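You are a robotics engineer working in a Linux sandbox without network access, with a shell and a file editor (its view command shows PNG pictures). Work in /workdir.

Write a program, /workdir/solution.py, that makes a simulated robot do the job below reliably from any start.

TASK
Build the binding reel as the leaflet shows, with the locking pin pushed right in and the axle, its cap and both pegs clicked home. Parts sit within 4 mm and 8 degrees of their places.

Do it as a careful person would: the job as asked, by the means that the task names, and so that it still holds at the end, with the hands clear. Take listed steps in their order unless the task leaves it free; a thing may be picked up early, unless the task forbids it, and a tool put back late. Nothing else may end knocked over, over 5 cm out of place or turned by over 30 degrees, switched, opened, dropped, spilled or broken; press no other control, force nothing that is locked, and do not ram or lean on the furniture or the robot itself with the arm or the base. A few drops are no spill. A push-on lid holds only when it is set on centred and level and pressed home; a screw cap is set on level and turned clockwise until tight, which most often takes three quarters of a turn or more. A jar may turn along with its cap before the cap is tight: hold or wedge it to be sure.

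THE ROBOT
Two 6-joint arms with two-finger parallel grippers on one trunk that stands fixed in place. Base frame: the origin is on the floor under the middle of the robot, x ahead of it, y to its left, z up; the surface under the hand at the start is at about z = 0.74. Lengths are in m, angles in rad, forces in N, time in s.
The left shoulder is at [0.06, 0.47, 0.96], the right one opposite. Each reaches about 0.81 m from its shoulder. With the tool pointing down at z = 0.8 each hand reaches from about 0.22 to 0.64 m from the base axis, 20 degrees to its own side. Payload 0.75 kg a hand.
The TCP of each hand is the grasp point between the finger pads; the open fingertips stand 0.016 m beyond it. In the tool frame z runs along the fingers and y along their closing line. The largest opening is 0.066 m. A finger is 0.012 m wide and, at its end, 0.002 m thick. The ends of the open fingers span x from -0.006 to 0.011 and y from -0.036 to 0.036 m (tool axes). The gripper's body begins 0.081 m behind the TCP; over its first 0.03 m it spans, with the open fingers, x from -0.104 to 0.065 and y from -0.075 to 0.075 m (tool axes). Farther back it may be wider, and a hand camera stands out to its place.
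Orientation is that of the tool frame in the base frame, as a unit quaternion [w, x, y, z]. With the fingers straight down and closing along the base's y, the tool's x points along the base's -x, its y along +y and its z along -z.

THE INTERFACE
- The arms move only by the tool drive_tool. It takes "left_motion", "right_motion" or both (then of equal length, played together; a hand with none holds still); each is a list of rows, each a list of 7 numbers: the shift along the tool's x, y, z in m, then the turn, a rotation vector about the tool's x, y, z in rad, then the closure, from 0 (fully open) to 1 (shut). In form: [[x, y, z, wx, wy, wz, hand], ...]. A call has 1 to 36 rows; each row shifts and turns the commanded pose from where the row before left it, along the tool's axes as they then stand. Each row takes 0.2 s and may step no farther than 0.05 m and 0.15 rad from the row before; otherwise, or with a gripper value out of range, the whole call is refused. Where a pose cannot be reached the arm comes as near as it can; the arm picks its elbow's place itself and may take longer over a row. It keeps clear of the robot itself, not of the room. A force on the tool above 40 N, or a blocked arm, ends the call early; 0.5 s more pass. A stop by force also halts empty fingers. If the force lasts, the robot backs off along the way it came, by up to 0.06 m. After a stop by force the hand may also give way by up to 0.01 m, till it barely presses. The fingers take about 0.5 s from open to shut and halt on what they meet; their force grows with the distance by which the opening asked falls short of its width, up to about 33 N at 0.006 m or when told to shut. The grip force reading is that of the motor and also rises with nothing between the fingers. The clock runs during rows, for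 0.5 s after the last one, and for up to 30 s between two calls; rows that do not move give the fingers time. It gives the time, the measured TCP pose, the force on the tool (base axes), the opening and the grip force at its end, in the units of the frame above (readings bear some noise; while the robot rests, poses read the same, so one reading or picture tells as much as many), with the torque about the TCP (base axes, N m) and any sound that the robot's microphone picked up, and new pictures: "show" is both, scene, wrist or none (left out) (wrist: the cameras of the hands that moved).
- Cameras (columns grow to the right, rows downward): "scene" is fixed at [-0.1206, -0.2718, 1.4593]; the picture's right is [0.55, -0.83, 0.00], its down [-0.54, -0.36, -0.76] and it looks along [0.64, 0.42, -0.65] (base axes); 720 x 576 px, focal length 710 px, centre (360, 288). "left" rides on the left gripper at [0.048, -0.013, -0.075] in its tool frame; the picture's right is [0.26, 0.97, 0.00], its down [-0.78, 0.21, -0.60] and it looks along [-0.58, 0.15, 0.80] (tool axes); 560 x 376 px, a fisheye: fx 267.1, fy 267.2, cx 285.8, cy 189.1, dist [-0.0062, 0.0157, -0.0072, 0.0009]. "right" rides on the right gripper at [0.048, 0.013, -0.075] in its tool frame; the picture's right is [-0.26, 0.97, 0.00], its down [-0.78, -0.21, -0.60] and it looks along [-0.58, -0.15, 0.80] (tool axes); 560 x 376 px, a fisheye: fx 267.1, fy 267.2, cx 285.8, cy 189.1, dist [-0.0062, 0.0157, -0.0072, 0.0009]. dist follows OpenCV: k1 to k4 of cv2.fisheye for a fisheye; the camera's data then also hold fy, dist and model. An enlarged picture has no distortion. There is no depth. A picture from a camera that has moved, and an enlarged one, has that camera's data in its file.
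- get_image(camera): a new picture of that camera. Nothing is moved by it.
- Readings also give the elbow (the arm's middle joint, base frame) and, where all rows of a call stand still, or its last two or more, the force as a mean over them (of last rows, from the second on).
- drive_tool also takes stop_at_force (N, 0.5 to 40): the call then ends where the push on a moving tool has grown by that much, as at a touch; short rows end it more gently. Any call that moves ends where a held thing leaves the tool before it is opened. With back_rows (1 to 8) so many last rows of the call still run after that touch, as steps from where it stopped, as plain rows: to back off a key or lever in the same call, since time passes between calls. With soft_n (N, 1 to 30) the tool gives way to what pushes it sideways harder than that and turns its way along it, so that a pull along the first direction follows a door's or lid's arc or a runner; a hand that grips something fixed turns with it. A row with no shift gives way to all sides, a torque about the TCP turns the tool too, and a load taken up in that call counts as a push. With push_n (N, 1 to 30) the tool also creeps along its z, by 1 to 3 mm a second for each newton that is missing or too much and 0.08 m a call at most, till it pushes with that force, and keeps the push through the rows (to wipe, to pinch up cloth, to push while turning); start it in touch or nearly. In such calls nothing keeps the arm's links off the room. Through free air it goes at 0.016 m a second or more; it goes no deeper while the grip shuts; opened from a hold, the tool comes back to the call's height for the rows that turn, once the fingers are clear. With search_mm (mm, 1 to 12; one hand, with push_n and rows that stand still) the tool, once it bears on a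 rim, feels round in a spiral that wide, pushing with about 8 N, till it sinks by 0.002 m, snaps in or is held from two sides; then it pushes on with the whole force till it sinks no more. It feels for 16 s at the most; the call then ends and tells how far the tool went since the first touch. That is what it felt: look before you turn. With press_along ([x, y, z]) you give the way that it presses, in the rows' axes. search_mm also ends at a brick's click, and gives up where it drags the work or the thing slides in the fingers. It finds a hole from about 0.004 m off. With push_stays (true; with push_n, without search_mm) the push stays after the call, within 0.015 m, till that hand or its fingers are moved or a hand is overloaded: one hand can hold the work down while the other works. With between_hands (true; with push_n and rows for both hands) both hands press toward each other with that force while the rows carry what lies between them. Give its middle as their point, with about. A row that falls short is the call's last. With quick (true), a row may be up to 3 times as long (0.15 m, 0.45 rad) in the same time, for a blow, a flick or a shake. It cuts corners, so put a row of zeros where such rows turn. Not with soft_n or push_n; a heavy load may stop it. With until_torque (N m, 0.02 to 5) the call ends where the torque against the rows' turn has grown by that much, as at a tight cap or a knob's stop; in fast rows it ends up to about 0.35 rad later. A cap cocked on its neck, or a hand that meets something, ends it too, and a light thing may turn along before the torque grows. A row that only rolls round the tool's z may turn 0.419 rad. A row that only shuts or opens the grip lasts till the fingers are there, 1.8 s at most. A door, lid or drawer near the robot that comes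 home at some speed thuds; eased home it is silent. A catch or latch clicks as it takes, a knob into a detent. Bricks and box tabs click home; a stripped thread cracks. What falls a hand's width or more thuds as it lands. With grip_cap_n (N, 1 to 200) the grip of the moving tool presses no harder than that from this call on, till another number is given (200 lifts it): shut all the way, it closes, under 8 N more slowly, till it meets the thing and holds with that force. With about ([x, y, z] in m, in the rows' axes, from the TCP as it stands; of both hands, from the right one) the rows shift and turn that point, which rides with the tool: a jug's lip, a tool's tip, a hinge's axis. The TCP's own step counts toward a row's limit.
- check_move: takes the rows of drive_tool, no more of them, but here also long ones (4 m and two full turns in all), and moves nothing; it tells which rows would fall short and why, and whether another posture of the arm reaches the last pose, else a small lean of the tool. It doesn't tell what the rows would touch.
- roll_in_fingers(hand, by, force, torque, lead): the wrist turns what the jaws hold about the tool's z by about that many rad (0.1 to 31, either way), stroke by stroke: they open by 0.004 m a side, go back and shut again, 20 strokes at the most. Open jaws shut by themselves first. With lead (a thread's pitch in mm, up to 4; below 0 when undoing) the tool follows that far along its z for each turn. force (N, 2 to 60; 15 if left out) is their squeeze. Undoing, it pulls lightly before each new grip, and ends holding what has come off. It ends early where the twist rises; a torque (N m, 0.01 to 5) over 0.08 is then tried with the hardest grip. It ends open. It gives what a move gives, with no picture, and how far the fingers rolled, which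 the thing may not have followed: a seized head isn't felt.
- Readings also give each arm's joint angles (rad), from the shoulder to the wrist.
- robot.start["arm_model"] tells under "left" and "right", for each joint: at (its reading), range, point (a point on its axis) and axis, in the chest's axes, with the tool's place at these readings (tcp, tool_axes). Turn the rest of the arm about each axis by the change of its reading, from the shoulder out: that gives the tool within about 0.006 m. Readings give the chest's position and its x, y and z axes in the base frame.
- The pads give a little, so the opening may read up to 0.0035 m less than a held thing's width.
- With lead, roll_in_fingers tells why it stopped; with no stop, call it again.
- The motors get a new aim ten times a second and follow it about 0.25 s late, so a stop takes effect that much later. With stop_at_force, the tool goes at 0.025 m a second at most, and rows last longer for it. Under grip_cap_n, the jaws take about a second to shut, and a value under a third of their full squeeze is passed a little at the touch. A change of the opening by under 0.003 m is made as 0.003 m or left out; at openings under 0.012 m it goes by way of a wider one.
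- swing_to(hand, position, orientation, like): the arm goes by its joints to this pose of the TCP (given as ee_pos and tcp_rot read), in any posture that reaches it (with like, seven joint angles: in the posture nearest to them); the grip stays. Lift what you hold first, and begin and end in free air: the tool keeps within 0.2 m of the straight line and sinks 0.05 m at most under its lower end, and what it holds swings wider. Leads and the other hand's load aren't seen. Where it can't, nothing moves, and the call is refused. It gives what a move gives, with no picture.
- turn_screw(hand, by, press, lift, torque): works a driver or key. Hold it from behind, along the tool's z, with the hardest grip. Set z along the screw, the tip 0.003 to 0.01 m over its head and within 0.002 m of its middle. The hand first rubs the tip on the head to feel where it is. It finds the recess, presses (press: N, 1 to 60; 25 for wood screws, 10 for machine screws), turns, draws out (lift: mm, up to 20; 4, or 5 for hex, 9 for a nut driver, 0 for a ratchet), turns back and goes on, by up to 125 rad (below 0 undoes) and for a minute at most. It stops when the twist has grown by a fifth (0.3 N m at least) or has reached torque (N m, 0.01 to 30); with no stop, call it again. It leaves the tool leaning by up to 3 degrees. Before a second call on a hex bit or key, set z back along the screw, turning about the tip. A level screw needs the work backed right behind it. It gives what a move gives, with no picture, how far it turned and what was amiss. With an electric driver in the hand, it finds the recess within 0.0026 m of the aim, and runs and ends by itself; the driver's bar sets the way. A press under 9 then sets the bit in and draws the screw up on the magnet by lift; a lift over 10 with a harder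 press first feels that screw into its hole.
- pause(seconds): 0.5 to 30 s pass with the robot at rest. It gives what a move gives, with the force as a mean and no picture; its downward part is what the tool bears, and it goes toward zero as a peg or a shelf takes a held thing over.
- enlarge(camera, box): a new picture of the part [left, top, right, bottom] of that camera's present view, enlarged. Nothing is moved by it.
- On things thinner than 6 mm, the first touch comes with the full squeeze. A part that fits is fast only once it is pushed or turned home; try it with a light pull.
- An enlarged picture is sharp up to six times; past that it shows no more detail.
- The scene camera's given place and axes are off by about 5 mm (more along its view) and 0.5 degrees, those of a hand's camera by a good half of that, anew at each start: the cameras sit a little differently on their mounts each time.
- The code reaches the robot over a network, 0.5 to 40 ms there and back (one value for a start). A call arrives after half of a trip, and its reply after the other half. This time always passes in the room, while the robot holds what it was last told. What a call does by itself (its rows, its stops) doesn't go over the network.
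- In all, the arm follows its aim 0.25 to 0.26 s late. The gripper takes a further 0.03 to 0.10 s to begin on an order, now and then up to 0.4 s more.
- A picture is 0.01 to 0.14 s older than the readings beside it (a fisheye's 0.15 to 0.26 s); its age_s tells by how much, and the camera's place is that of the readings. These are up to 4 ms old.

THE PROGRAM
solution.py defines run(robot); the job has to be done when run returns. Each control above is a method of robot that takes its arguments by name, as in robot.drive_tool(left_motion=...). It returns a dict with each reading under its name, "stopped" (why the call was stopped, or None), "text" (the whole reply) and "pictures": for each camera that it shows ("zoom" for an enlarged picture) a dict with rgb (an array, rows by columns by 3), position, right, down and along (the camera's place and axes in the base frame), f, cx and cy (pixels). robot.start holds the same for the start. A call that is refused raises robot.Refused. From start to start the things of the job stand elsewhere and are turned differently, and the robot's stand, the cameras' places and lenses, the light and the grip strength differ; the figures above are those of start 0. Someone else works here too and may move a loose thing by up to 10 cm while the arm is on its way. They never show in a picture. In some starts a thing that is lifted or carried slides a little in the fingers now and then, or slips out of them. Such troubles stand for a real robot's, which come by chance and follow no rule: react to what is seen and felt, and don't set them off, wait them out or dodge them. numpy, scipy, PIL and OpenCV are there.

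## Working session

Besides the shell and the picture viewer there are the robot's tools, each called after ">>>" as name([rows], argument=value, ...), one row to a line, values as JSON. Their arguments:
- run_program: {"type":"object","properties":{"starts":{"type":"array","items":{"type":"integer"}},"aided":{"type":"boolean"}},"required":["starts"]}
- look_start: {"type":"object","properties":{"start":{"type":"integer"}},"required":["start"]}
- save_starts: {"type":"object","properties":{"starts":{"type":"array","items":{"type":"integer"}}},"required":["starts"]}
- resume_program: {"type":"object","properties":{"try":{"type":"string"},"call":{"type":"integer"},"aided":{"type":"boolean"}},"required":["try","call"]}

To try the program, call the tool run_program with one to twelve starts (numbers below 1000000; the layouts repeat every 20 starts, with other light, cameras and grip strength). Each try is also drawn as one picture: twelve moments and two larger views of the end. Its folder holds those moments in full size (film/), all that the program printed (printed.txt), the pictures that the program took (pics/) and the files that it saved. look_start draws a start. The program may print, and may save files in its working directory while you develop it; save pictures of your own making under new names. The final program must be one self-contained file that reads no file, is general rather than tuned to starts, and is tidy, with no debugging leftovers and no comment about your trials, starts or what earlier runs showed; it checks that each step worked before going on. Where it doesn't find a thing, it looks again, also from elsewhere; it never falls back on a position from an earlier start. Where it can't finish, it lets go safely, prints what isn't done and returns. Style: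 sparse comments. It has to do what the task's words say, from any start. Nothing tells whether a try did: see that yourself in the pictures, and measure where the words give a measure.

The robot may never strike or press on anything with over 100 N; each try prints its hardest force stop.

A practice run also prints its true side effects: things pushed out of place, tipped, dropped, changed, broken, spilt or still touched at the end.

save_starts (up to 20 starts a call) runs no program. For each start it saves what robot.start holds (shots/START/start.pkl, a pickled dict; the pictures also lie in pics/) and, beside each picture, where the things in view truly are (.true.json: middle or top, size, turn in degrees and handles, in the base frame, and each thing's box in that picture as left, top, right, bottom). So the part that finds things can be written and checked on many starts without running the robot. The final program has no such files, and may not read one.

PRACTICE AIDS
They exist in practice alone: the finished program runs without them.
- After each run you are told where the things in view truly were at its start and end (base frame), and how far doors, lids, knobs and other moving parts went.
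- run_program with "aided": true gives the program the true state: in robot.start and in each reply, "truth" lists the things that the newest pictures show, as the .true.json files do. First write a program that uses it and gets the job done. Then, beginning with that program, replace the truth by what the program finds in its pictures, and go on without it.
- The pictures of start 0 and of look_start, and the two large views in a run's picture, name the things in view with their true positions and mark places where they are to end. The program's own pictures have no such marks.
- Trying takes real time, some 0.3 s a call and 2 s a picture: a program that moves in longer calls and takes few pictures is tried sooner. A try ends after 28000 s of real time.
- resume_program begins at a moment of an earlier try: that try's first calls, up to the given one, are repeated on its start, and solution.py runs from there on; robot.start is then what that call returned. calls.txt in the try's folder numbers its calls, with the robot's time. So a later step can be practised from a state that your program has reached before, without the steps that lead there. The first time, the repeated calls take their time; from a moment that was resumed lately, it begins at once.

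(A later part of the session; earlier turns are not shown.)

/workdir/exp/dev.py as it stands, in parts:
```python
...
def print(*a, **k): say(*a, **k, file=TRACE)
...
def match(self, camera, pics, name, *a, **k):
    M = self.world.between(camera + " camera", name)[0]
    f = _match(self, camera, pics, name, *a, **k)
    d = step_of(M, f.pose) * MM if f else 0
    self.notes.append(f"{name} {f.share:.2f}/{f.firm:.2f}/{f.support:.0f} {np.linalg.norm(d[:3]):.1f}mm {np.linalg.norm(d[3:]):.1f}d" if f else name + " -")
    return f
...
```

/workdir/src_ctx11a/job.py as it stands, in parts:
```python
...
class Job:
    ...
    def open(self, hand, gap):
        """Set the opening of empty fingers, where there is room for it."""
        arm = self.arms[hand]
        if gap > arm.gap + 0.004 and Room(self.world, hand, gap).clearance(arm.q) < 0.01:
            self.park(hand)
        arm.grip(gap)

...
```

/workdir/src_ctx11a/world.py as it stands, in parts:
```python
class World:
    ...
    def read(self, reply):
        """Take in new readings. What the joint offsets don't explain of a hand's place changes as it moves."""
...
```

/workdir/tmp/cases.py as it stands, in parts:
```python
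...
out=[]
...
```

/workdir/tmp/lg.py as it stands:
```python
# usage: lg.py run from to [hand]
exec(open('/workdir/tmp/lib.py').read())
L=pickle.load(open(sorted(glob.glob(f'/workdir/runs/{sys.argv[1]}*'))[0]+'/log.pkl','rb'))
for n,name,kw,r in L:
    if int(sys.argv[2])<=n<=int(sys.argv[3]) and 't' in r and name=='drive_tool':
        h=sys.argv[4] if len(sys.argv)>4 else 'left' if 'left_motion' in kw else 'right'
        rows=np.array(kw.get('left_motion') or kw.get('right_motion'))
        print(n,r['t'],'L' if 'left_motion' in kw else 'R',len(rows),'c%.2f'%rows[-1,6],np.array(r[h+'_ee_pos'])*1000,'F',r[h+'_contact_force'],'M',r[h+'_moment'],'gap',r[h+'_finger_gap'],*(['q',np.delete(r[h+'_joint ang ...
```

```bash
cd /workdir; rm -f tmp/a.png; python3 tmp/v.py 047_start151 460 595 600 573; cat src/find.py
```

```text
# The directions, in a thing's own frame, that may point down when it lies loose.
WHEEL_RESTS = X, -Z, -Z - 0.3 * X, -Z - 0.7 * X, -Z - 1.7 * X
RESTS = {"post": (-Z, X, -X, Y, -Y), "pin": (X - 0.076 * Z,), "axle": (X + 0.036 * Z,), "spacer": (X, -Z),
         "plain disc": WHEEL_RESTS, "roll": WHEEL_RESTS, "crank disc": WHEEL_RESTS, "cap": (X, Z, -Z),
         "first peg": (X, -Z), "second peg": (X, -Z), "bar": (-Z, Y)}
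SUPPORTS = "base", "red tray", "green tray"


def field_for(world, name):
    """The middle and half size of the part of the table where a thing may be."""
    if name in SUPPORTS:
        return np.array([0.46, 0.2]), np.array([0.3, 0.66])
    left, right = (world.pose(tray)[:2, 3] for tray in ("red tray", "green tray"))
    # It ends before the leaflet, whose drawings look like parts.
    return (left + right) / 2 - (0.015, 0), np.array([0.19, (left - right)[1] / 2 + 0.26])


def resting_poses(name):
    """Ways in which a thing can lie on a level support with its middle over the origin."""
    shape, poses = SHAPES[name], []
    for down in RESTS.get(name, [-Z]):
        T = inv(aim(shape.middle, -down, X if abs(down[1]) > 0.5 else Y))
        T = raised(T, -at(T, shape.corners)[:, 2].min())
        alike = shape.tubes and abs(down[2]) == 1 and down[0] == 0
        poses += [spun(yaw) @ T for yaw in np.linspace(0, 2 * np.pi, 1 if alike else 48, endpoint=False)]
    return poses


def support_height(bodies, point):
    tops = [bodies[name][1][2, 3] + (DECK if name == "base" else TRAY - TABLE) for name in SUPPORTS
            if name in bodies and (abs(at(inv(bodies[name][1]), point)[:2]) < SHAPES[name].corners[:, :2].max(0)).all()]
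    return max(tops, default=TABLE)


def edge_field(image, faint):
    """Edge strengths from 0 to 1 as complex numbers whose angles are twice those of the edges."""
    g = (cv2.Scharr(image, -1, 1, 0) + 1j * cv2.Scharr(image, -1, 0, 1)) / 16
    g = (np.atleast_3d(g) ** 2).sum(2)
    return g / (np.abs(g) + faint ** 2)


def top_view(pic, camera, grid, colours, others, window):
    """The picture laid on a level grid, as planes of evidence for these colours and for edges.

    With a window, colours count only where they stand out from so many cells around.
    """
    eye, local = camera[:3, 3], at(inv(camera), grid)
    pixel = np.linalg.norm(local, axis=2).min() / pic.f[0]
    pic = pic.reduced(max(int(np.linalg.norm(grid[0, 1] - grid[0, 0]) / pixel), 1))
    px = pic.project(local)
    rgb, coarse = pic.sample(pic.rgb, px), grid[::3, ::3]
    rays, hidden = unit(coarse - eye).reshape(-1, 3), False
    for name, (shape, T) in others.items():
        far, colour = shape.first_hit(at(inv(T), eye), rays @ T[:3, :3])
        hidden |= np.isfinite(far) & ((colour == WOOD) | (name not in SUPPORTS))
    hidden = cv2.resize(hidden.reshape(coarse.shape[:2]).astype(np.float32), grid.shape[1::-1])
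    tone, unlike = np.log(rgb + 25), 1
    if window:
        ground = np.log(cv2.medianBlur(np.uint8(np.clip(rgb, 0, 255)), window | 1) + np.float32(25))
        unlike = np.clip(np.linalg.norm(tone - ground, axis=2) / 0.2 - 0.25, 0, 1)
    edges = edge_field(tone, 0.12)
    planes = [looks_like(rgb, colour) * unlike for colour in colours] + [edges.real, edges.imag]
    return np.float32(planes * ((1 - hidden) * pic.shows(px, 1) * (local[..., 2] > 0)))


def stencil(solids, T, eye, centre, cell, half, colours):
    """What the planes of a top view would show round `centre` with these (colour, corners) at pose T."""
    paint = np.zeros((2 * half + 1,) * 2, np.uint8)
    for colour, corners in sorted(solids, key=lambda solid: at(T, solid[1])[:, 2].max()):
        rays = at(T, corners) - eye
        spots = (eye + rays * (centre[2] - eye[2]) / rays[:, 2:] - centre)[:, 1::-1] / cell + half
        cv2.fillConvexPoly(paint, cv2.convexHull(np.round(spots * 8).astype(np.int32)), colour + 1, shift=3)
    body = np.float32(paint > 0)
    ring, edges = cv2.dilate(body, np.ones((7, 7))) - body, edge_field(cv2.blur(body, (3, 3)), 0.4)
    planes = [(inside - ring * inside.sum() / (ring.sum() + 1)) / body.sum()
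              for inside in (np.float32(paint == colour + 1) for colour in colours)]
    return np.float32(planes + [part / np.abs(edges).sum() for part in (edges.real, edges.imag)])


def likely_poses(world, camera, pic, name, middle, reach, count=12):
    """Where a thing, with all that it carries, may lie within that reach of a point, by matching its silhouette."""
    shape, view, tile = SHAPES[name], world.pose(camera + " camera"), 56
    others, eye = world.bodies(), view[:3, 3]
    solids = [(solid.colour, at(inv(world.pose(name)) @ others[member][1], solid.points))
              for member in world.family(name) for solid in SHAPES[member].solids]
    others = {other: body for other, body in others.items() if other not in world.family(name)}
    colours = list({colour for colour, _ in solids})
    cell = max(shape.radius / 24, 0.001)
    half, poses, found = int(shape.radius / cell * 1.5) + 8, resting_poses(name), []
    counts, size = np.ceil(np.multiply(reach, 2) / cell / tile).astype(int), tile + 2 * half
    x, y = (m + (np.arange(n * tile + 2 * half) - half - n * tile / 2) * cell for m, n in zip(middle, counts))
    height = TABLE + (shape.middle[2] if name in SUPPORTS else 0.02)
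    grid = np.dstack([*np.meshgrid(x, y, indexing="ij"), np.full((len(x), len(y)), height)])
    planes = top_view(pic, view, grid, colours, others, name in PARTS and int(2.5 * np.median(np.ptp(shape.corners, axis=0)) / cell))
    for i, j in np.ndindex(*counts):
        patch = planes[:, i * tile:i * tile + size, j * tile:j * tile + size]
        if patch[:len(colours)].sum() < 40:
            continue
        centre, spectrum = grid[i * tile + size // 2, j * tile + size // 2], fft.rfft2(patch, (160, 160))
        floor = support_height(others, centre) if name in PARTS else TABLE
        for T in poses:
            lift = floor + at(T, shape.middle)[2] - height
            T = pose(centre + (centre - eye) * lift / (height - eye[2]) - Z * at(T, shape.middle)[2]) @ T
            wanted = fft.rfft2(stencil(solids, T, eye, centre, cell, half, colours), (160, 160))
            _, score, _, spot = cv2.minMaxLoc(fft.irfft2((spectrum * wanted.conj()).sum(0))[:tile, :tile])
            shift = (np.array(spot[::-1]) - tile // 2) * cell * (1 + lift / (height - eye[2]))
            if (abs(at(T, shape.middle)[:2] + shift - middle) < np.add(reach, 0.01)).all():
                found.append((score, pose(np.r_[shift, 0]) @ T))
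    kept = []
    for score, T in sorted(found, key=lambda pair: -pair[0]):
        if len(kept) < count and all(np.linalg.norm(at(T, shape.middle) - at(other, shape.middle)) > shape.radius / 3
                                     or np.linalg.norm(apart(T, other)[3:]) > 0.45 for _, other in kept):
            kept.append((score, T))
    if name in PARTS and PARTS[name].cradle is not None:
        T = world.pose(PARTS[name].tray) @ PARTS[name].cradle
        kept += [(1, T)] * bool((abs(at(T, shape.middle)[:2] - middle) < reach).all())
    return kept


def turned_to_handle(pic, view, M, others):
    """The crank disc's pose, turned and flipped to where its handle shows or else lies hidden near the ground."""
    points, options = SHAPES["crank disc"].solids[1].points, []
    points = np.vstack([points, (points + points.mean(0)) / 2])
    for flip, spin in itertools.product((0, np.pi), np.arange(48) * np.pi / 24):
        N = M @ pose(R=rot(X * flip)) @ spun(spin)
        c = at(N, points)
        shown = pic.shows(pic.project(c))
        for shape, T in [(SHAPES["plain disc"], M), *others]:
            shown &= shape.first_hit(inv(T)[:3, 3], unit(c) @ T[:3, :3])[0] > np.linalg.norm(c, axis=1) - 0.002
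        rgb = pic.sample(pic.rgb, pic.project(c)[None])
        evidence = np.mean(shown * (2 * looks_like(rgb, WOOD) - looks_like(rgb, YELLOW) - 1))
        options.append((evidence - abs(at(inv(view), c)[:, 2].min() - TRAY), N))
    return max(options, key=lambda pair: pair[0])[1]
```

View /workdir/tmp/a.png

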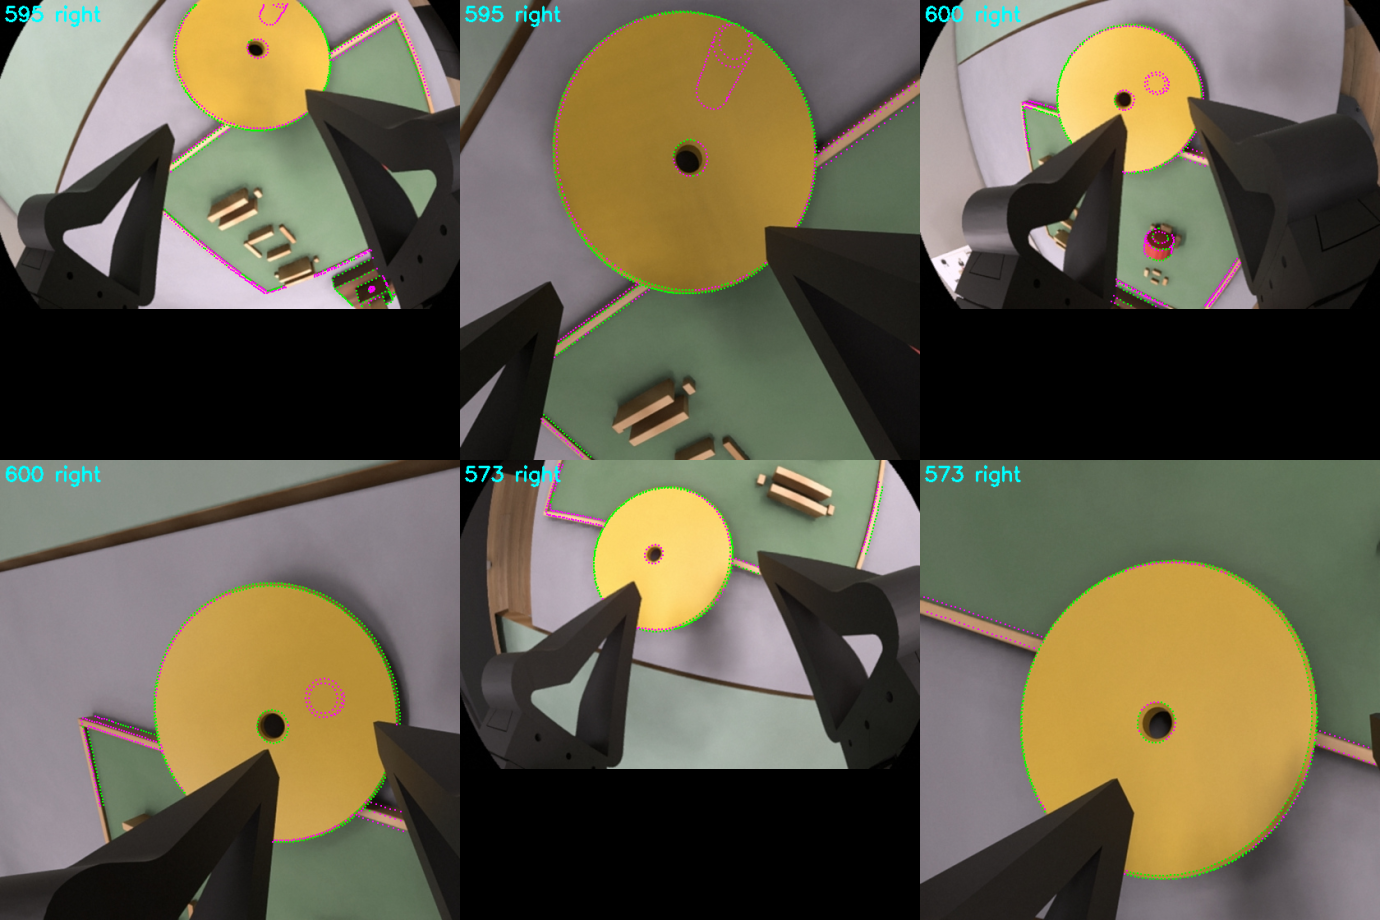

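```bash
cd /workdir; for s in 144 147 146; do echo "--- $s"; grep -A400 -m1 "INJECTED" runs/047_start$s/trace.txt | grep -E "^INJ|^fetch .*(disc|roll) from (None|left|right)|  gap|lost its|find .*(disc|roll) True|Trying|GAVE|^==" | sed -E 's/ True .* true/ true/' | cut -c1-120 | awk '!/find s/' | head -62; done
```

```text
--- 144
INJECTED route 7 [ 0.45 -0.02  0.94]
Trying again: injected drop.
 #470 find r plain disc true [0.472, -0.053, 0.755] 177
fetch plain disc from None right [ 0.54 -0.06 -0.84]
  gap 0.0484 off [ 0.76 -0.33 -0.01  0.23  0.26  1.11]
Trying again: the right hand lost its load.
 #503 find r plain disc true [0.473, -0.046, 0.755] 177
fetch plain disc from None right [ 0.48  0.25 -0.84]
  gap 0.0484 off [ 0.24  2.23  0.07 -0.12 -0.03 -1.03]
Trying again: the right hand lost its load.
 #537 find r plain disc true [0.479, -0.056, 0.754] 177
fetch plain disc from None right [ 0.54 -0.06 -0.84]
  gap 0.0488 off [ 0.49  1.63  0.11 -0.03  0.12  1.02]
Trying again: the right hand lost its load.
 #570 find r plain disc true [0.479, -0.052, 0.754] 177
fetch plain disc from None right [ 0.2   0.53 -0.82]
  gap 0.0488 off [ 0.29  0.14 -0.42 -0.16 -0.06 -1.15]
Trying again: the right hand lost its load.
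 #597 find r plain disc true [0.483, -0.057, 0.754] 177
fetch plain disc from None right [ 0.48  0.25 -0.84]
  gap 0.0484 off [-0.11 -0.17 -0.99  0.2  -0.08 -1.45]
Trying again: the right hand lost its load.
 #631 find r plain disc true [0.481, -0.066, 0.754] 177
fetch plain disc from None right [ 0.36 -0.41 -0.83]
  gap 0.0484 off [ 0.23  0.67 -0.59 -0.12  0.21  1.01]
Trying again: the right hand lost its load.
 #660 find r plain disc true [0.482, -0.061, 0.754] 177
fetch plain disc from None right [ 0.54 -0.06 -0.84]
  gap 0.0484 off [ 0.18 -2.01 -0.39  0.41 -0.    0.68]
Trying again: the right hand lost its load.
 #689 find r plain disc true [0.48, -0.054, 0.754] 177
fetch plain disc from None right [ 0.21  0.53 -0.83]
  gap 0.0488 off [ 0.9  -0.16  0.06 -0.16 -0.06 -1.41]
Trying again: the right hand lost its load.
 #724 find r plain disc true [0.483, -0.058, 0.754] 177
fetch plain disc from None right [ 0.37 -0.42 -0.83]
  gap 0.0491 off [-0.93 -1.01 -0.44  0.3   0.2   1.  ]
Trying again: the right hand lost its load.
 #757 find r plain disc true [0.49, -0.05, 0.754] 177
fetch plain disc from None right [ 0.49  0.25 -0.84]
  gap 0.0488 off [ 0.63  0.55  0.16  0.    0.02 -1.1 ]
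Trying again: the right hand lost its load.
 #783 find r plain disc true [0.487, -0.064, 0.754] 177
fetch plain disc from None right [ 0.54 -0.06 -0.84]
  gap 0.0484 off [ 0.71 -0.62 -0.16  0.15  0.1   1.23]
fetch plain disc from right left [-0.37 -0.75 -0.55]
  gap 0.007 off [0.69 0.27 0.02 0.12 0.25 0.13]
== plain disc call 873 t 1547.4 real 2960 cpu 342
  gap 0.0312 off [-0.79  0.2   0.28 -0.32 -0.29  0.16]
== roll call 936 t 1633.9 real 3105 cpu 358
  gap 0.007 off [ 0.63 -0.16 -0.45 -0.01  0.06 -0.21]
== crank disc call 987 t 1701.0 real 3231 cpu 371
  gap 0.0265 off [ 0.11 -0.36 -0.49  0.27 -0.36  0.19]
== cap call 1061 t 1833.6 real 3513 cpu 401
  gap 0.0125 off [ 1.43  0.08  0.59 -0.05  0.48  0.26]
INJECTED route 4 [0.54 0.46 0.85]
Trying again: injected drop.
  gap 0.0125 off [ 0.74 -0.86 -0.18  0.05 -0.15 -0.21]
== first peg call 1140 t 1968.5 real 3754 cpu 438
  gap 0.0125 off [-1.03  0.28  0.17 -0.22  0.08  0.24]
== second peg call 1192 t 2037.3 real 3919 cpu 448
  gap 0.0211 off [ 0.15  0.33 -0.37 -0.18 -0.32  0.12]
--- 147
INJECTED route 12 [0.42 0.22 0.86]
Trying again: injected drop.
  gap 0.0087 off [-0.62 -0.13  0.39 -0.13  0.13 -0.06]
== axle call 486 t 874.0 real 1661 cpu 194
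  gap 0.0246 off [-0.8  -0.11  0.01  0.44  0.11 -0.1 ]
== spacer call 550 t 948.6 real 1813 cpu 205
  gap 0.0069 off [ 0.08 -0.57 -0.33 -0.06  0.19 -0.05]
== plain disc call 596 t 1013.1 real 1946 cpu 220
  gap 0.0315 off [ 1.3  -0.36  0.27  0.06  0.76 -0.02]
== roll call 637 t 1067.2 real 2075 cpu 233
  gap 0.0074 off [-0.38  0.06  0.22  0.03  0.03  0.07]
INJECTED route 10 [ 0.42 -0.05  0.91]
Trying again: injected drop.
 #662 find r crank disc true [0.408, -0.096, 0.758] 160
 #668 find r crank disc true [0.408, -0.096, 0.758] 160
fetch crank disc from None right [ 0.28 -0.07 -0.96]
  gap 0.0483 off [-0.59 -0.1  -0.53  0.29  0.04  0.75]
Trying again: the right hand lost its load.
 #698 find r crank disc true [0.407, -0.094, 0.758] 160
 #704 find r crank disc true [0.407, -0.094, 0.758] 160
fetch crank disc from None right [-0.13  0.73 -0.67]
  gap 0.049 off [-0.76 -0.93  0.91  0.21 -0.18 -0.81]
Trying again: the right hand lost its load.
 #728 find r crank disc true [0.411, -0.09, 0.757] 161
 #734 find r crank disc true [0.411, -0.09, 0.757] 161
fetch crank disc from None right [ 0.22 -0.23 -0.95]
  gap 0.0488 off [-0.08 -1.27 -0.25 -0.01  0.03  1.  ]
Trying again: the right hand lost its load.
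 #763 find r crank disc true [0.414, -0.083, 0.757] 161
 #769 find r crank disc true [0.414, -0.083, 0.757] 161
fetch crank disc from None right [ 0.42 -0.05 -0.9 ]
  gap 0.0485 off [ 0.63 -0.06 -0.12 -0.04  0.16 -0.8 ]
fetch crank disc from right left [ 0.9  -0.25 -0.36]
  gap 0.0074 off [-0.84 -0.04 -0.43 -0.55 -0.22 -0.01]
== crank disc call 864 t 1600.0 real 3131 cpu 469
  gap 0.0267 off [-0.59  0.3   0.42  0.3   0.21 -0.26]
== cap call 928 t 1710.6 real 3348 cpu 499
  gap 0.0124 off [-0.97  0.27 -0.24 -0.28 -0.34  0.28]
== first peg call 992 t 1800.2 real 3524 cpu 514
  gap 0.0124 off [-0.   -0.06  0.68  0.19  0.83 -0.15]
== second peg call 1088 t 1929.4 real 3782 cpu 533
  gap 0.0214 off [ 0.78  0.2   0.07  0.11 -0.72 -0.28]
== bar call 1153 t 2036.0 real 3951 cpu 560
== end call 1154 t 2041.8 real 3957 cpu 560
--- 146
INJECTED route 17 [0.5  0.18 0.8 ]
Trying again: injected drop.
== pin call 248 t 546.5 real 1110 cpu 196
GAVE UP pin the pin is nowhere to be seen
  gap 0.0089 off [ 0.46  0.44  0.77 -0.28  0.16  0.28]
== axle call 339 t 696.2 real 1411 cpu 230
  gap 0.0248 off [-1.05 -1.    0.43 -0.18 -0.84  0.18]
== spacer call 393 t 764.9 real 1553 cpu 241
 #409 find r plain disc true [0.51, -0.056, 0.803] 90
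fetch plain disc from None right [ 0.64  0.05 -0.77]
  gap 0.007 off [-1.46 -0.18  0.27  0.2  -0.28  0.05]
INJECTED lift 2 [ 0.48 -0.06  0.89]
Trying again: injected drop.
 #433 find r plain disc true [0.506, -0.008, 0.785] 14
fetch plain disc from None right [ 0.55  0.05 -0.83]
  gap 0.0488 off [ 0.87 -0.5   0.54  0.24  0.16  0.98]
Trying again: the right hand lost its load.
 #466 find r plain disc true [0.512, -0.005, 0.786] 14
fetch plain disc from None right [ 0.52  0.03 -0.85]
  gap 0.0485 off [ 1.82 -0.68 -0.23 -0.03  0.42  1.04]
Trying again: the right hand lost its load.
 #499 find r plain disc true [0.551, -0.004, 0.765] 18
Trying again: the plain disc lies where the fingers can't take it.
Trying again: the plain disc lies where the fingers can't take it.
 #526 find r plain disc true [0.551, -0.004, 0.765] 18
== plain disc call 526 t 1011.8 real 1972 cpu 307
GAVE UP plain disc the plain disc lies where the fingers can't take it
  gap 0.0314 off [-0.09 -0.4  -0.29 -0.21  0.04 -0.13]
== roll call 576 t 1080.5 real 2115 cpu 319
  gap 0.007 off [-0.64 -0.13  0.13 -0.27 -0.25  0.1 ]
== crank disc call 623 t 1140.1 real 2242 cpu 333
  gap 0.0266 off [-0.08 -0.01  0.6  -0.04 -0.5   0.36]
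== cap call 691 t 1262.6 real 2516 cpu 366
  gap 0.0126 off [ 0.07  0.11  0.75  0.54 -0.39 -0.14]
== first peg call 757 t 1360.7 real 2778 cpu 381
  gap 0.0126 off [-0.68  0.13 -0.37 -0.52  0.73  0.23]
== second peg call 817 t 1447.3 real 2980 cpu 395
  gap 0.0211 off [ 0.18 -0.07  0.09  0.59 -0.32  0.01]
== bar call 863 t 1502.3 real 3078 cpu 403
== end call 864 t 1508.0 real 3084 cpu 403
```

```bash
cd /workdir; cat > tmp/bb.py <<'E'
import glob,re
for f in sorted(glob.glob('/workdir/runs/*/trace.txt')):
    L=open(f).read().split('\n'); out=[]
    for i,l in enumerate(L):
        m=re.match(r'  gap (0\.0(4[5-9]|5[0-2])\d*) off (.*)',l)
        if m:
            who=[k for k in L[:i] if k.startswith('fetch')][-1].split()
            nxt=' '.join(L[i+1:i+6])
            ok='in hand' in ' '.join(L[i+1:i+4]) and 'lost' not in nxt and "isn't" not in nxt
            out.append(f"{who[1][0]}{who[5][0]}{float(m[1])*1000:.1f}{'+' if ok else '-'}")
    if out: print(f.split('/')[3],*out)
E
python3 tmp/bb.py; ls exp; python3 tmp/lg.py 047_start144 476 492 right | cut -c1-150;  python3 tmp/lg.py 047_start144 790 803 right | cut -c1-150
```

```text
039_start21 cl47.8- cl48.0- cl48.0-
039_start22 pl51.9+
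041_start63 cr48.4+
041_start75 cr47.9- cr48.6- cr48.3- cr47.9-
047_start144 pr48.4- pr48.4- pr48.8- pr48.8- pr48.4- pr48.4- pr48.4- pr48.8- pr49.1- pr48.8- pr48.4+
047_start146 pr48.8- pr48.5-
047_start147 cr48.3- cr49.0- cr48.8- cr48.5+
047_start149 cr48.9- cr48.7- cr48.7- cl49.6+
047_start151 cr48.8-
axle.py
bore.py
common.py
dev.py
e1.py
e2.py
e3.py
e4.py
e5.py
e6.py
e7.py
e8.py
e9.py
f1.py
f2.py
f3.py
g1.py
g2.py
g3.py
g4.py
g5.py
g6.py
h1.py
inject.py
pool_all.py
476 804.6 R 8 c0.11 [453.1 -82.  774. ] F [-1.6, -2.2, 1.4] M [-0.06, 0.06, -0.08] gap 0.0589   
477 805.5 R 2 c0.11 [453.  -81.9 771.1] F [-1.7, -3.4, 1.9] M [-0.09, 0.02, -0.09] gap 0.0589   
478 806.5 R 2 c0.11 [453.4 -81.8 771.3] F [-1.0, -2.7, 0.8] M [-0.01, 0.04, -0.01] gap 0.0589   
479 807.4 R 2 c0.11 [454.1 -82.  771.5] F [-1.4, -1.5, 0.3] M [0.07, 0.05, 0.03] gap 0.0589   
480 808.4 R 2 c0.11 [454.2 -82.  771.6] F [-1.7, -1.4, 0.6] M [0.04, 0.02, 0.0] gap 0.0589   
481 809.3 R 2 c0.11 [453.8 -81.8 771.4] F [-0.3, -1.7, 0.1] M [0.06, -0.01, 0.06] gap 0.0589   
482 810.2 R 2 c0.11 [453.8 -82.8 771.7] F [-1.7, -3.1, 0.3] M [0.13, -0.04, 0.06] gap 0.0589   
483 811.2 R 2 c0.11 [453.1 -81.9 771.3] F [-1.6, -1.3, -0.5] M [-0.07, -0.01, -0.03] gap 0.0589   
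484 812.1 R 2 c0.11 [454.3 -80.9 772. ] F [1.5, 2.5, 0.8] M [-0.08, 0.04, -0.06] gap 0.0589   
485 813.1 R 2 c0.11 [454.2 -80.9 771.4] F [1.8, 1.5, 0.4] M [-0.09, 0.06, -0.06] gap 0.0589   
486 814.0 R 2 c0.11 [454.1 -81.  771.3] F [1.9, 2.2, 0.9] M [-0.03, 0.05, -0.08] gap 0.0589   
487 815.4 R 4 c0.11 [454.  -82.5 764.3] F [-2.0, -3.3, 7.4] M [0.23, -0.1, 0.02] gap 0.0589   
488 816.7 R 3 c1.00 [454.4 -81.2 765.7] F [-2.1, -3.7, 8.7] M [0.33, -0.13, 0.06] gap 0.0484   
489 818.6 R 8 c1.00 [456.  -81.1 795.2] F [0.9, 1.5, -0.2] M [-0.08, 0.04, -0.06] gap 0.0  the held thing left the tool; the comma  
490 819.6 L 2 c0.73 [456.  -81.2 795.1] F [0.8, 1.7, 0.1] M [-0.04, 0.06, -0.06] gap 0.0   
491 820.5 R 2 c1.00 [455.  -81.1 794.6] F [0.5, 1.3, -0.9] M [-0.07, 0.04, -0.11] gap 0.0   
492 822.1 R 5 c1.00 [421.5 -76.6 812.5] F [2.5, 4.0, -1.8] M [0.08, -0.03, 0.03] gap 0.0   
790 1437.3 R 2 c0.11 [468.6 -94.1 770.2] F [-1.8, -3.9, 2.6] M [-0.06, 0.03, -0.05] gap 0.0589   
791 1438.3 R 2 c0.11 [469.6 -92.7 770.6] F [-0.1, -0.3, 1.5] M [-0.08, 0.06, -0.05] gap 0.0589   
792 1439.8 R 5 c0.11 [468.8 -93.1 764.4] F [-2.9, -3.7, 9.2] M [0.3, -0.11, 0.09] gap 0.0589   
793 1441.2 R 3 c1.00 [469.6 -92.7 765.5] F [-1.9, -2.2, 11.2] M [0.35, -0.11, -0.08] gap 0.0484   
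794 1443.6 R 9 c1.00 [467.8 -93.4 810.8] F [-0.6, -0.5, -3.0] M [0.05, -0.02, 0.1] gap 0.048   
798 1455.7 R 36 c1.00 [407.4 -15.7 890.3] F [-3.6, -4.1, 0.3] M [0.01, -0.01, 0.02] gap 0.048   
799 1463.4 R 36 c1.00 [414.9 -15.3 922.9] F [5.2, 3.6, -2.4] M [0.02, -0.02, 0.11] gap 0.048   
800 1466.4 R 12 c1.00 [386.1 -15.3 925.1] F [2.6, 1.0, -1.7] M [0.01, -0.03, 0.1] gap 0.048   
801 1467.5 L 3 c0.67 [386.  -15.4 925.1] F [3.9, 1.7, -3.0] M [0.04, -0.05, 0.07] gap 0.048   
802 1472.4 L 21 c0.67 [385.6 -15.6 925.1] F [1.1, 0.3, -2.4] M [0.08, 0.0, 0.04] gap 0.048   
```

```bash
cd /workdir; cat exp/bore.py; grep -l "variant\|trial" runs/*/trace.txt | head; ls runs | cut -c1-3 | uniq -c | tail -22 | tr '\n' ' '; cat src/kin.py | sed -n 1,146p
```

```text
def _run(robot):
    job = Job(robot); world = job.world
    start = int(os.getcwd().split("start")[-1]); rng = np.random.default_rng(start)
    for hand in SIDE:
        job.arms[hand].grip(OPENING); job.eyes.calibrate(hand)
    job.search("green tray", (0.45, -0.1)); world.put("red tray", None, pose((0, 0.63, 0)) @ world.pose("green tray"), doubt(1, 1))
    job.search("base", (0.45, 0.2))
    name, radius, half = ("roll", .0377, .016) if start % 3 == 0 else ("plain disc", .055, .004)
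    Choices.worth = lambda self, hand, i, passes=2: float(hand == "right")
    job.fetch(name); hand = world.parent[name]; arm = job.arms[hand]
    B = world.pose("base"); room = Room(world, hand); G = inv(world.local[name])
    opts = []
    for yaw in np.arange(12) * np.pi / 6:
        for flip in (1, -1):
            for spin in np.arange(12) * np.pi / 6:
                T = pose(at(B, (.05, 0, DECK))) @ spun(yaw) @ pose(R=rot(Y * (np.pi / 2 + flip * .8))) @ spun(spin)
                T = raised(T, at(B, (0, 0, DECK))[2] + .01 - at(T, SHAPES[name].corners)[:, 2].min()) @ G
                opts.append((room.rate([T, raised(T, .05)], .005) * (2 - T[2, 2]), T))
    score, T = best(opts); print("lay", name, score)
    job.go(hand, raised(T, .05)); arm.line(T); arm.grip(.066); arm.line(T @ along(-.05)); arm.line(raised(arm.pose, .05))
    job.lose(name)
    variants = [(t, f, r) for t in (.4, .62) for f in (14, 200) for r in (-.03, .04, .08)]
    for k in rng.permutation(len(variants)):
        tilt, force, roll = variants[k]; push = 4
        try:
            gs = [Grasp(pose((-.0055, 0, face * (half - 0.0038)), rot(-Y * face * roll)) @ aim((-radius / 2 + .0035, 0, 0), -face * Z, k * X) @ pose(R=rot(Y * tilt)) @ pose(0.0042 * X - TIP), radius - 0.006, SNUG) for face in (1, -1) for k in (1, -1)]
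            score, (hand, g) = best((s, (h, g)) for h in SIDE for g0 in gs for s, g in [Choices(world, name).access(h, turned(name, g0), world.pose(name))])
            arm = job.arms[hand]; job.park(OTHER[hand]); grasp, width, slack = g
            arm.grip(width + slack)
            job.go(hand, world.pose(name) @ grasp @ along(-0.05))
            if not job.eyes.look(hand, [name], [job.spot(name)]): raise Trouble("not seen")
            T = world.pose(name) @ grasp; down = np.sign(world.pose(name)[2, 2]) * -world.pose(name)[:3, 2]
            arm.line(pose(-0.009 * down) @ T, 0.3)
            arm.trim(pose(-0.0055 * down) @ T, TIP, 0.0007)
            r = arm.press([(pose(-0.002 * down) @ T, 0 * Z), (T, push * down)], TIP)
            C = pose(TIP - 0.0042 * X); off = lambda: (np.array([grasp[:3, 0], grasp[:3, 1]]) @ world.pose(name)[:3, :3].T @ apart(arm.pose @ C, T @ C)[:3] * 1000).round(1).tolist() + [round(float(-down @ apart(arm.pose @ C, T @ C)[:3]) * 1000, 1)]
            o1 = off(); arm.closure = 1.0; arm.drive(rest=6 if force > 50 else 16, grip_cap_n=force); gaps = [arm.gap]; o2 = off(); T1 = arm.pose
            res = "miss"
            if abs(arm.gap - width) < .005:
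                try:
                    world.attach(name, hand); res = "lift"
                    arm.leave(raised(arm.pose, .04)); gaps.append(arm.gap); res = "wait"
                    world.read(job.robot.pause(seconds=5)); gaps.append(arm.gap)
                    if arm.gap < .02: raise Trouble("gone")
                    res = "turn"; H = arm.pose; M = pose(job.spot(name)[0])
                    arm.line(raised(M @ pose(R=rot(.5 * H[:3, 1])) @ inv(M) @ H, .03)); gaps.append(arm.gap)
                    arm.line(H); gaps.append(arm.gap); res = "OK" if arm.gap > .02 else "late"
                    arm.line(raised(T1, .001), .3)
                except Trouble as t: pass
            arm.closure = float(1 - (width + slack) / .066); arm.drive(rest=3, grip_cap_n=200)
            world.put(name, None, T @ inv(grasp), carried(doubt((5, 5, 2), 2), pose(R=(T @ inv(grasp))[:3, :3].T)))
            arm.leave(raised(arm.pose, .05))
            print("RESULT", name, hand, variants[k], res, (np.array(gaps) * 1000).round(1), o1, o2, 'rot', (step_of(T, T1)[3:] * 57).round(1), 'rimside', np.sign(grasp[:3, 1] @ grasp[:3, 3]))
        except Trouble as t:
            job.recover(t); job.lose(name)
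    job.finish()
      1 026       1 027       1 028       1 029       1 030       1 031       1 032       1 033       1 034       1 035       1 036       6 037      12 038       4 039      12 040       6 041       6 042       4 043      12 044      12 045       8 046      12 047 import copy
import itertools
from collections import namedtuple
from functools import cached_property, lru_cache

import numpy as np
import cv2
from scipy import fft
from scipy.spatial import ConvexHull
from scipy.spatial.transform import Rotation

X, Y, Z = np.eye(3)


def rot(v):
    return cv2.Rodrigues(np.asarray(v, float).reshape(3))[0]


def rotvec(R):
    return Rotation.from_matrix(R).as_rotvec()


def unit(v):
    v = np.asarray(v, float)
    return v / (np.linalg.norm(v, axis=-1, keepdims=True) + 1e-12)


def pose(p=(0, 0, 0), R=None):
    T = np.eye(4)
    T[:3, 3] = p
    if R is not None:
        T[:3, :3] = R
    return T


def flat(x, y, z, yaw):
    return pose((x, y, z), rot(Z * yaw))


def along(d):
    return pose(Z * d)


def spun(a):
    return pose(R=rot(Z * a))


def inv(T):
    return pose(-T[:3, :3].T @ T[:3, 3], T[:3, :3].T)


def at(T, p):
    return np.asarray(p, float) @ T[:3, :3].T + T[:3, 3]


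def yaw_of(T):
    return np.arctan2(T[1, 0], T[0, 0])


def wrap(a):
    return (a + np.pi) % (2 * np.pi) - np.pi


def apart(A, B):
    """Shift and turn that lead from pose B to pose A, in the common axes."""
    return np.r_[A[:3, 3] - B[:3, 3], rotvec(A[:3, :3] @ B[:3, :3].T)]


def nudged(T, d):
    return pose(T[:3, 3] + d[:3], rot(d[3:]) @ T[:3, :3])


def raised(T, height):
    return along(height) @ T


def level(T):
    return flat(T[0, 3], T[1, 3], TABLE, yaw_of(T))


def aim(p, z, y):
    """Pose at p with the given z axis and its y axis as near to y as can be."""
    z = unit(z)
    x = unit(np.cross(y, z))
    return pose(p, np.c_[x, np.cross(z, x), z])


UPPER, BEND, FORE, WRIST = 0.30585, 0.19595, 0.3, 0.1997
SIDE, OTHER = {"left": 1, "right": -1}, {"left": "right", "right": "left"}
LOW = np.array([-2.0, -1.7, 0.1, -2.8, 0.15, -2.85])
HIGH = np.array([2.0, 1.2, 2.9, 2.8, 2.1, 2.85])


def shoulder(hand):
    return np.array([0.06, 0.47 * SIDE[hand], 0.96])


def chain(hand, q):
    """Tool pose, joint points and joint axes at these six joint angles."""
    s, o = SIDE[hand], shoulder(hand)
    R1 = rot(-s * q[0] * Z)
    elbow = o + R1 @ rot(Y * (q[1] + BEND)) @ Z * UPPER
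    R3 = R1 @ rot(Y * (q[1] + q[2]))
    wrist = elbow + R3[:, 2] * FORE
    R4 = R3 @ rot(-s * q[3] * Z)
    R5 = R4 @ rot(Y * q[4])
    R6 = R5 @ rot(-s * q[5] * Z)
    axes = np.array([-s * Z, R1[:, 1], R1[:, 1], -s * R3[:, 2], R4[:, 1], -s * R5[:, 2]])
    return pose(wrist + R5[:, 2] * WRIST, R6), np.array([o, o, elbow, wrist, wrist, wrist]), axes


def fk(hand, q):
    return chain(hand, q)[0]


def jacobian(hand, q):
    T, points, axes = chain(hand, q)
    return np.c_[np.cross(axes, T[:3, 3] - points), axes].T


def ik(hand, T, margin=0.0):
    """Joint angles for a tool pose, with the elbow up and the wrist not flipped; None if out of reach."""
    s = SIDE[hand]
    w = T[:3, 3] - T[:3, 2] * WRIST - shoulder(hand)
    r, d = np.hypot(w[0], w[1]), np.linalg.norm(w)
    if not 0.1 < d < UPPER + FORE - 0.002 - margin:
        return None
    q1 = -s * np.arctan2(w[1], w[0])
    upper = np.arctan2(r, w[2]) - np.arccos((UPPER ** 2 + d * d - FORE ** 2) / (2 * UPPER * d))
    fore = np.arctan2(r - UPPER * np.sin(upper), w[2] - UPPER * np.cos(upper)) % (2 * np.pi)
    M = (rot(-s * q1 * Z) @ rot(Y * fore)).T @ T[:3, :3]
    q = np.array([q1, upper - BEND, fore - upper + BEND, -s * np.arctan2(M[1, 2], M[0, 2]),
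                  np.arccos(np.clip(M[2, 2], -1, 1)), -s * np.arctan2(M[2, 1], -M[2, 0])])
    return q if (q > LOW + 10 * margin).all() and (q < HIGH - 10 * margin).all() else None


def read_pose(reply, hand):
    return pose(reply[hand + "_ee_pos"], Rotation.from_quat(np.roll(reply[hand + "_tcp_rot"], -1)).as_matrix())


def read_joints(reply, hand):
    """The six joint angles, refined by the tool's pose, which is given with more digits."""
    q = np.delete(reply[hand + "_joint angles"], 2)
    weight = np.repeat([5.5, 0.75], 3)
    A = np.vstack([jacobian(hand, q) * weight[:, None], np.eye(6)])
    return q + np.linalg.lstsq(A, np.r_[apart(read_pose(reply, hand), fk(hand, q)) * weight, np.zeros(6)], None)[0]
```

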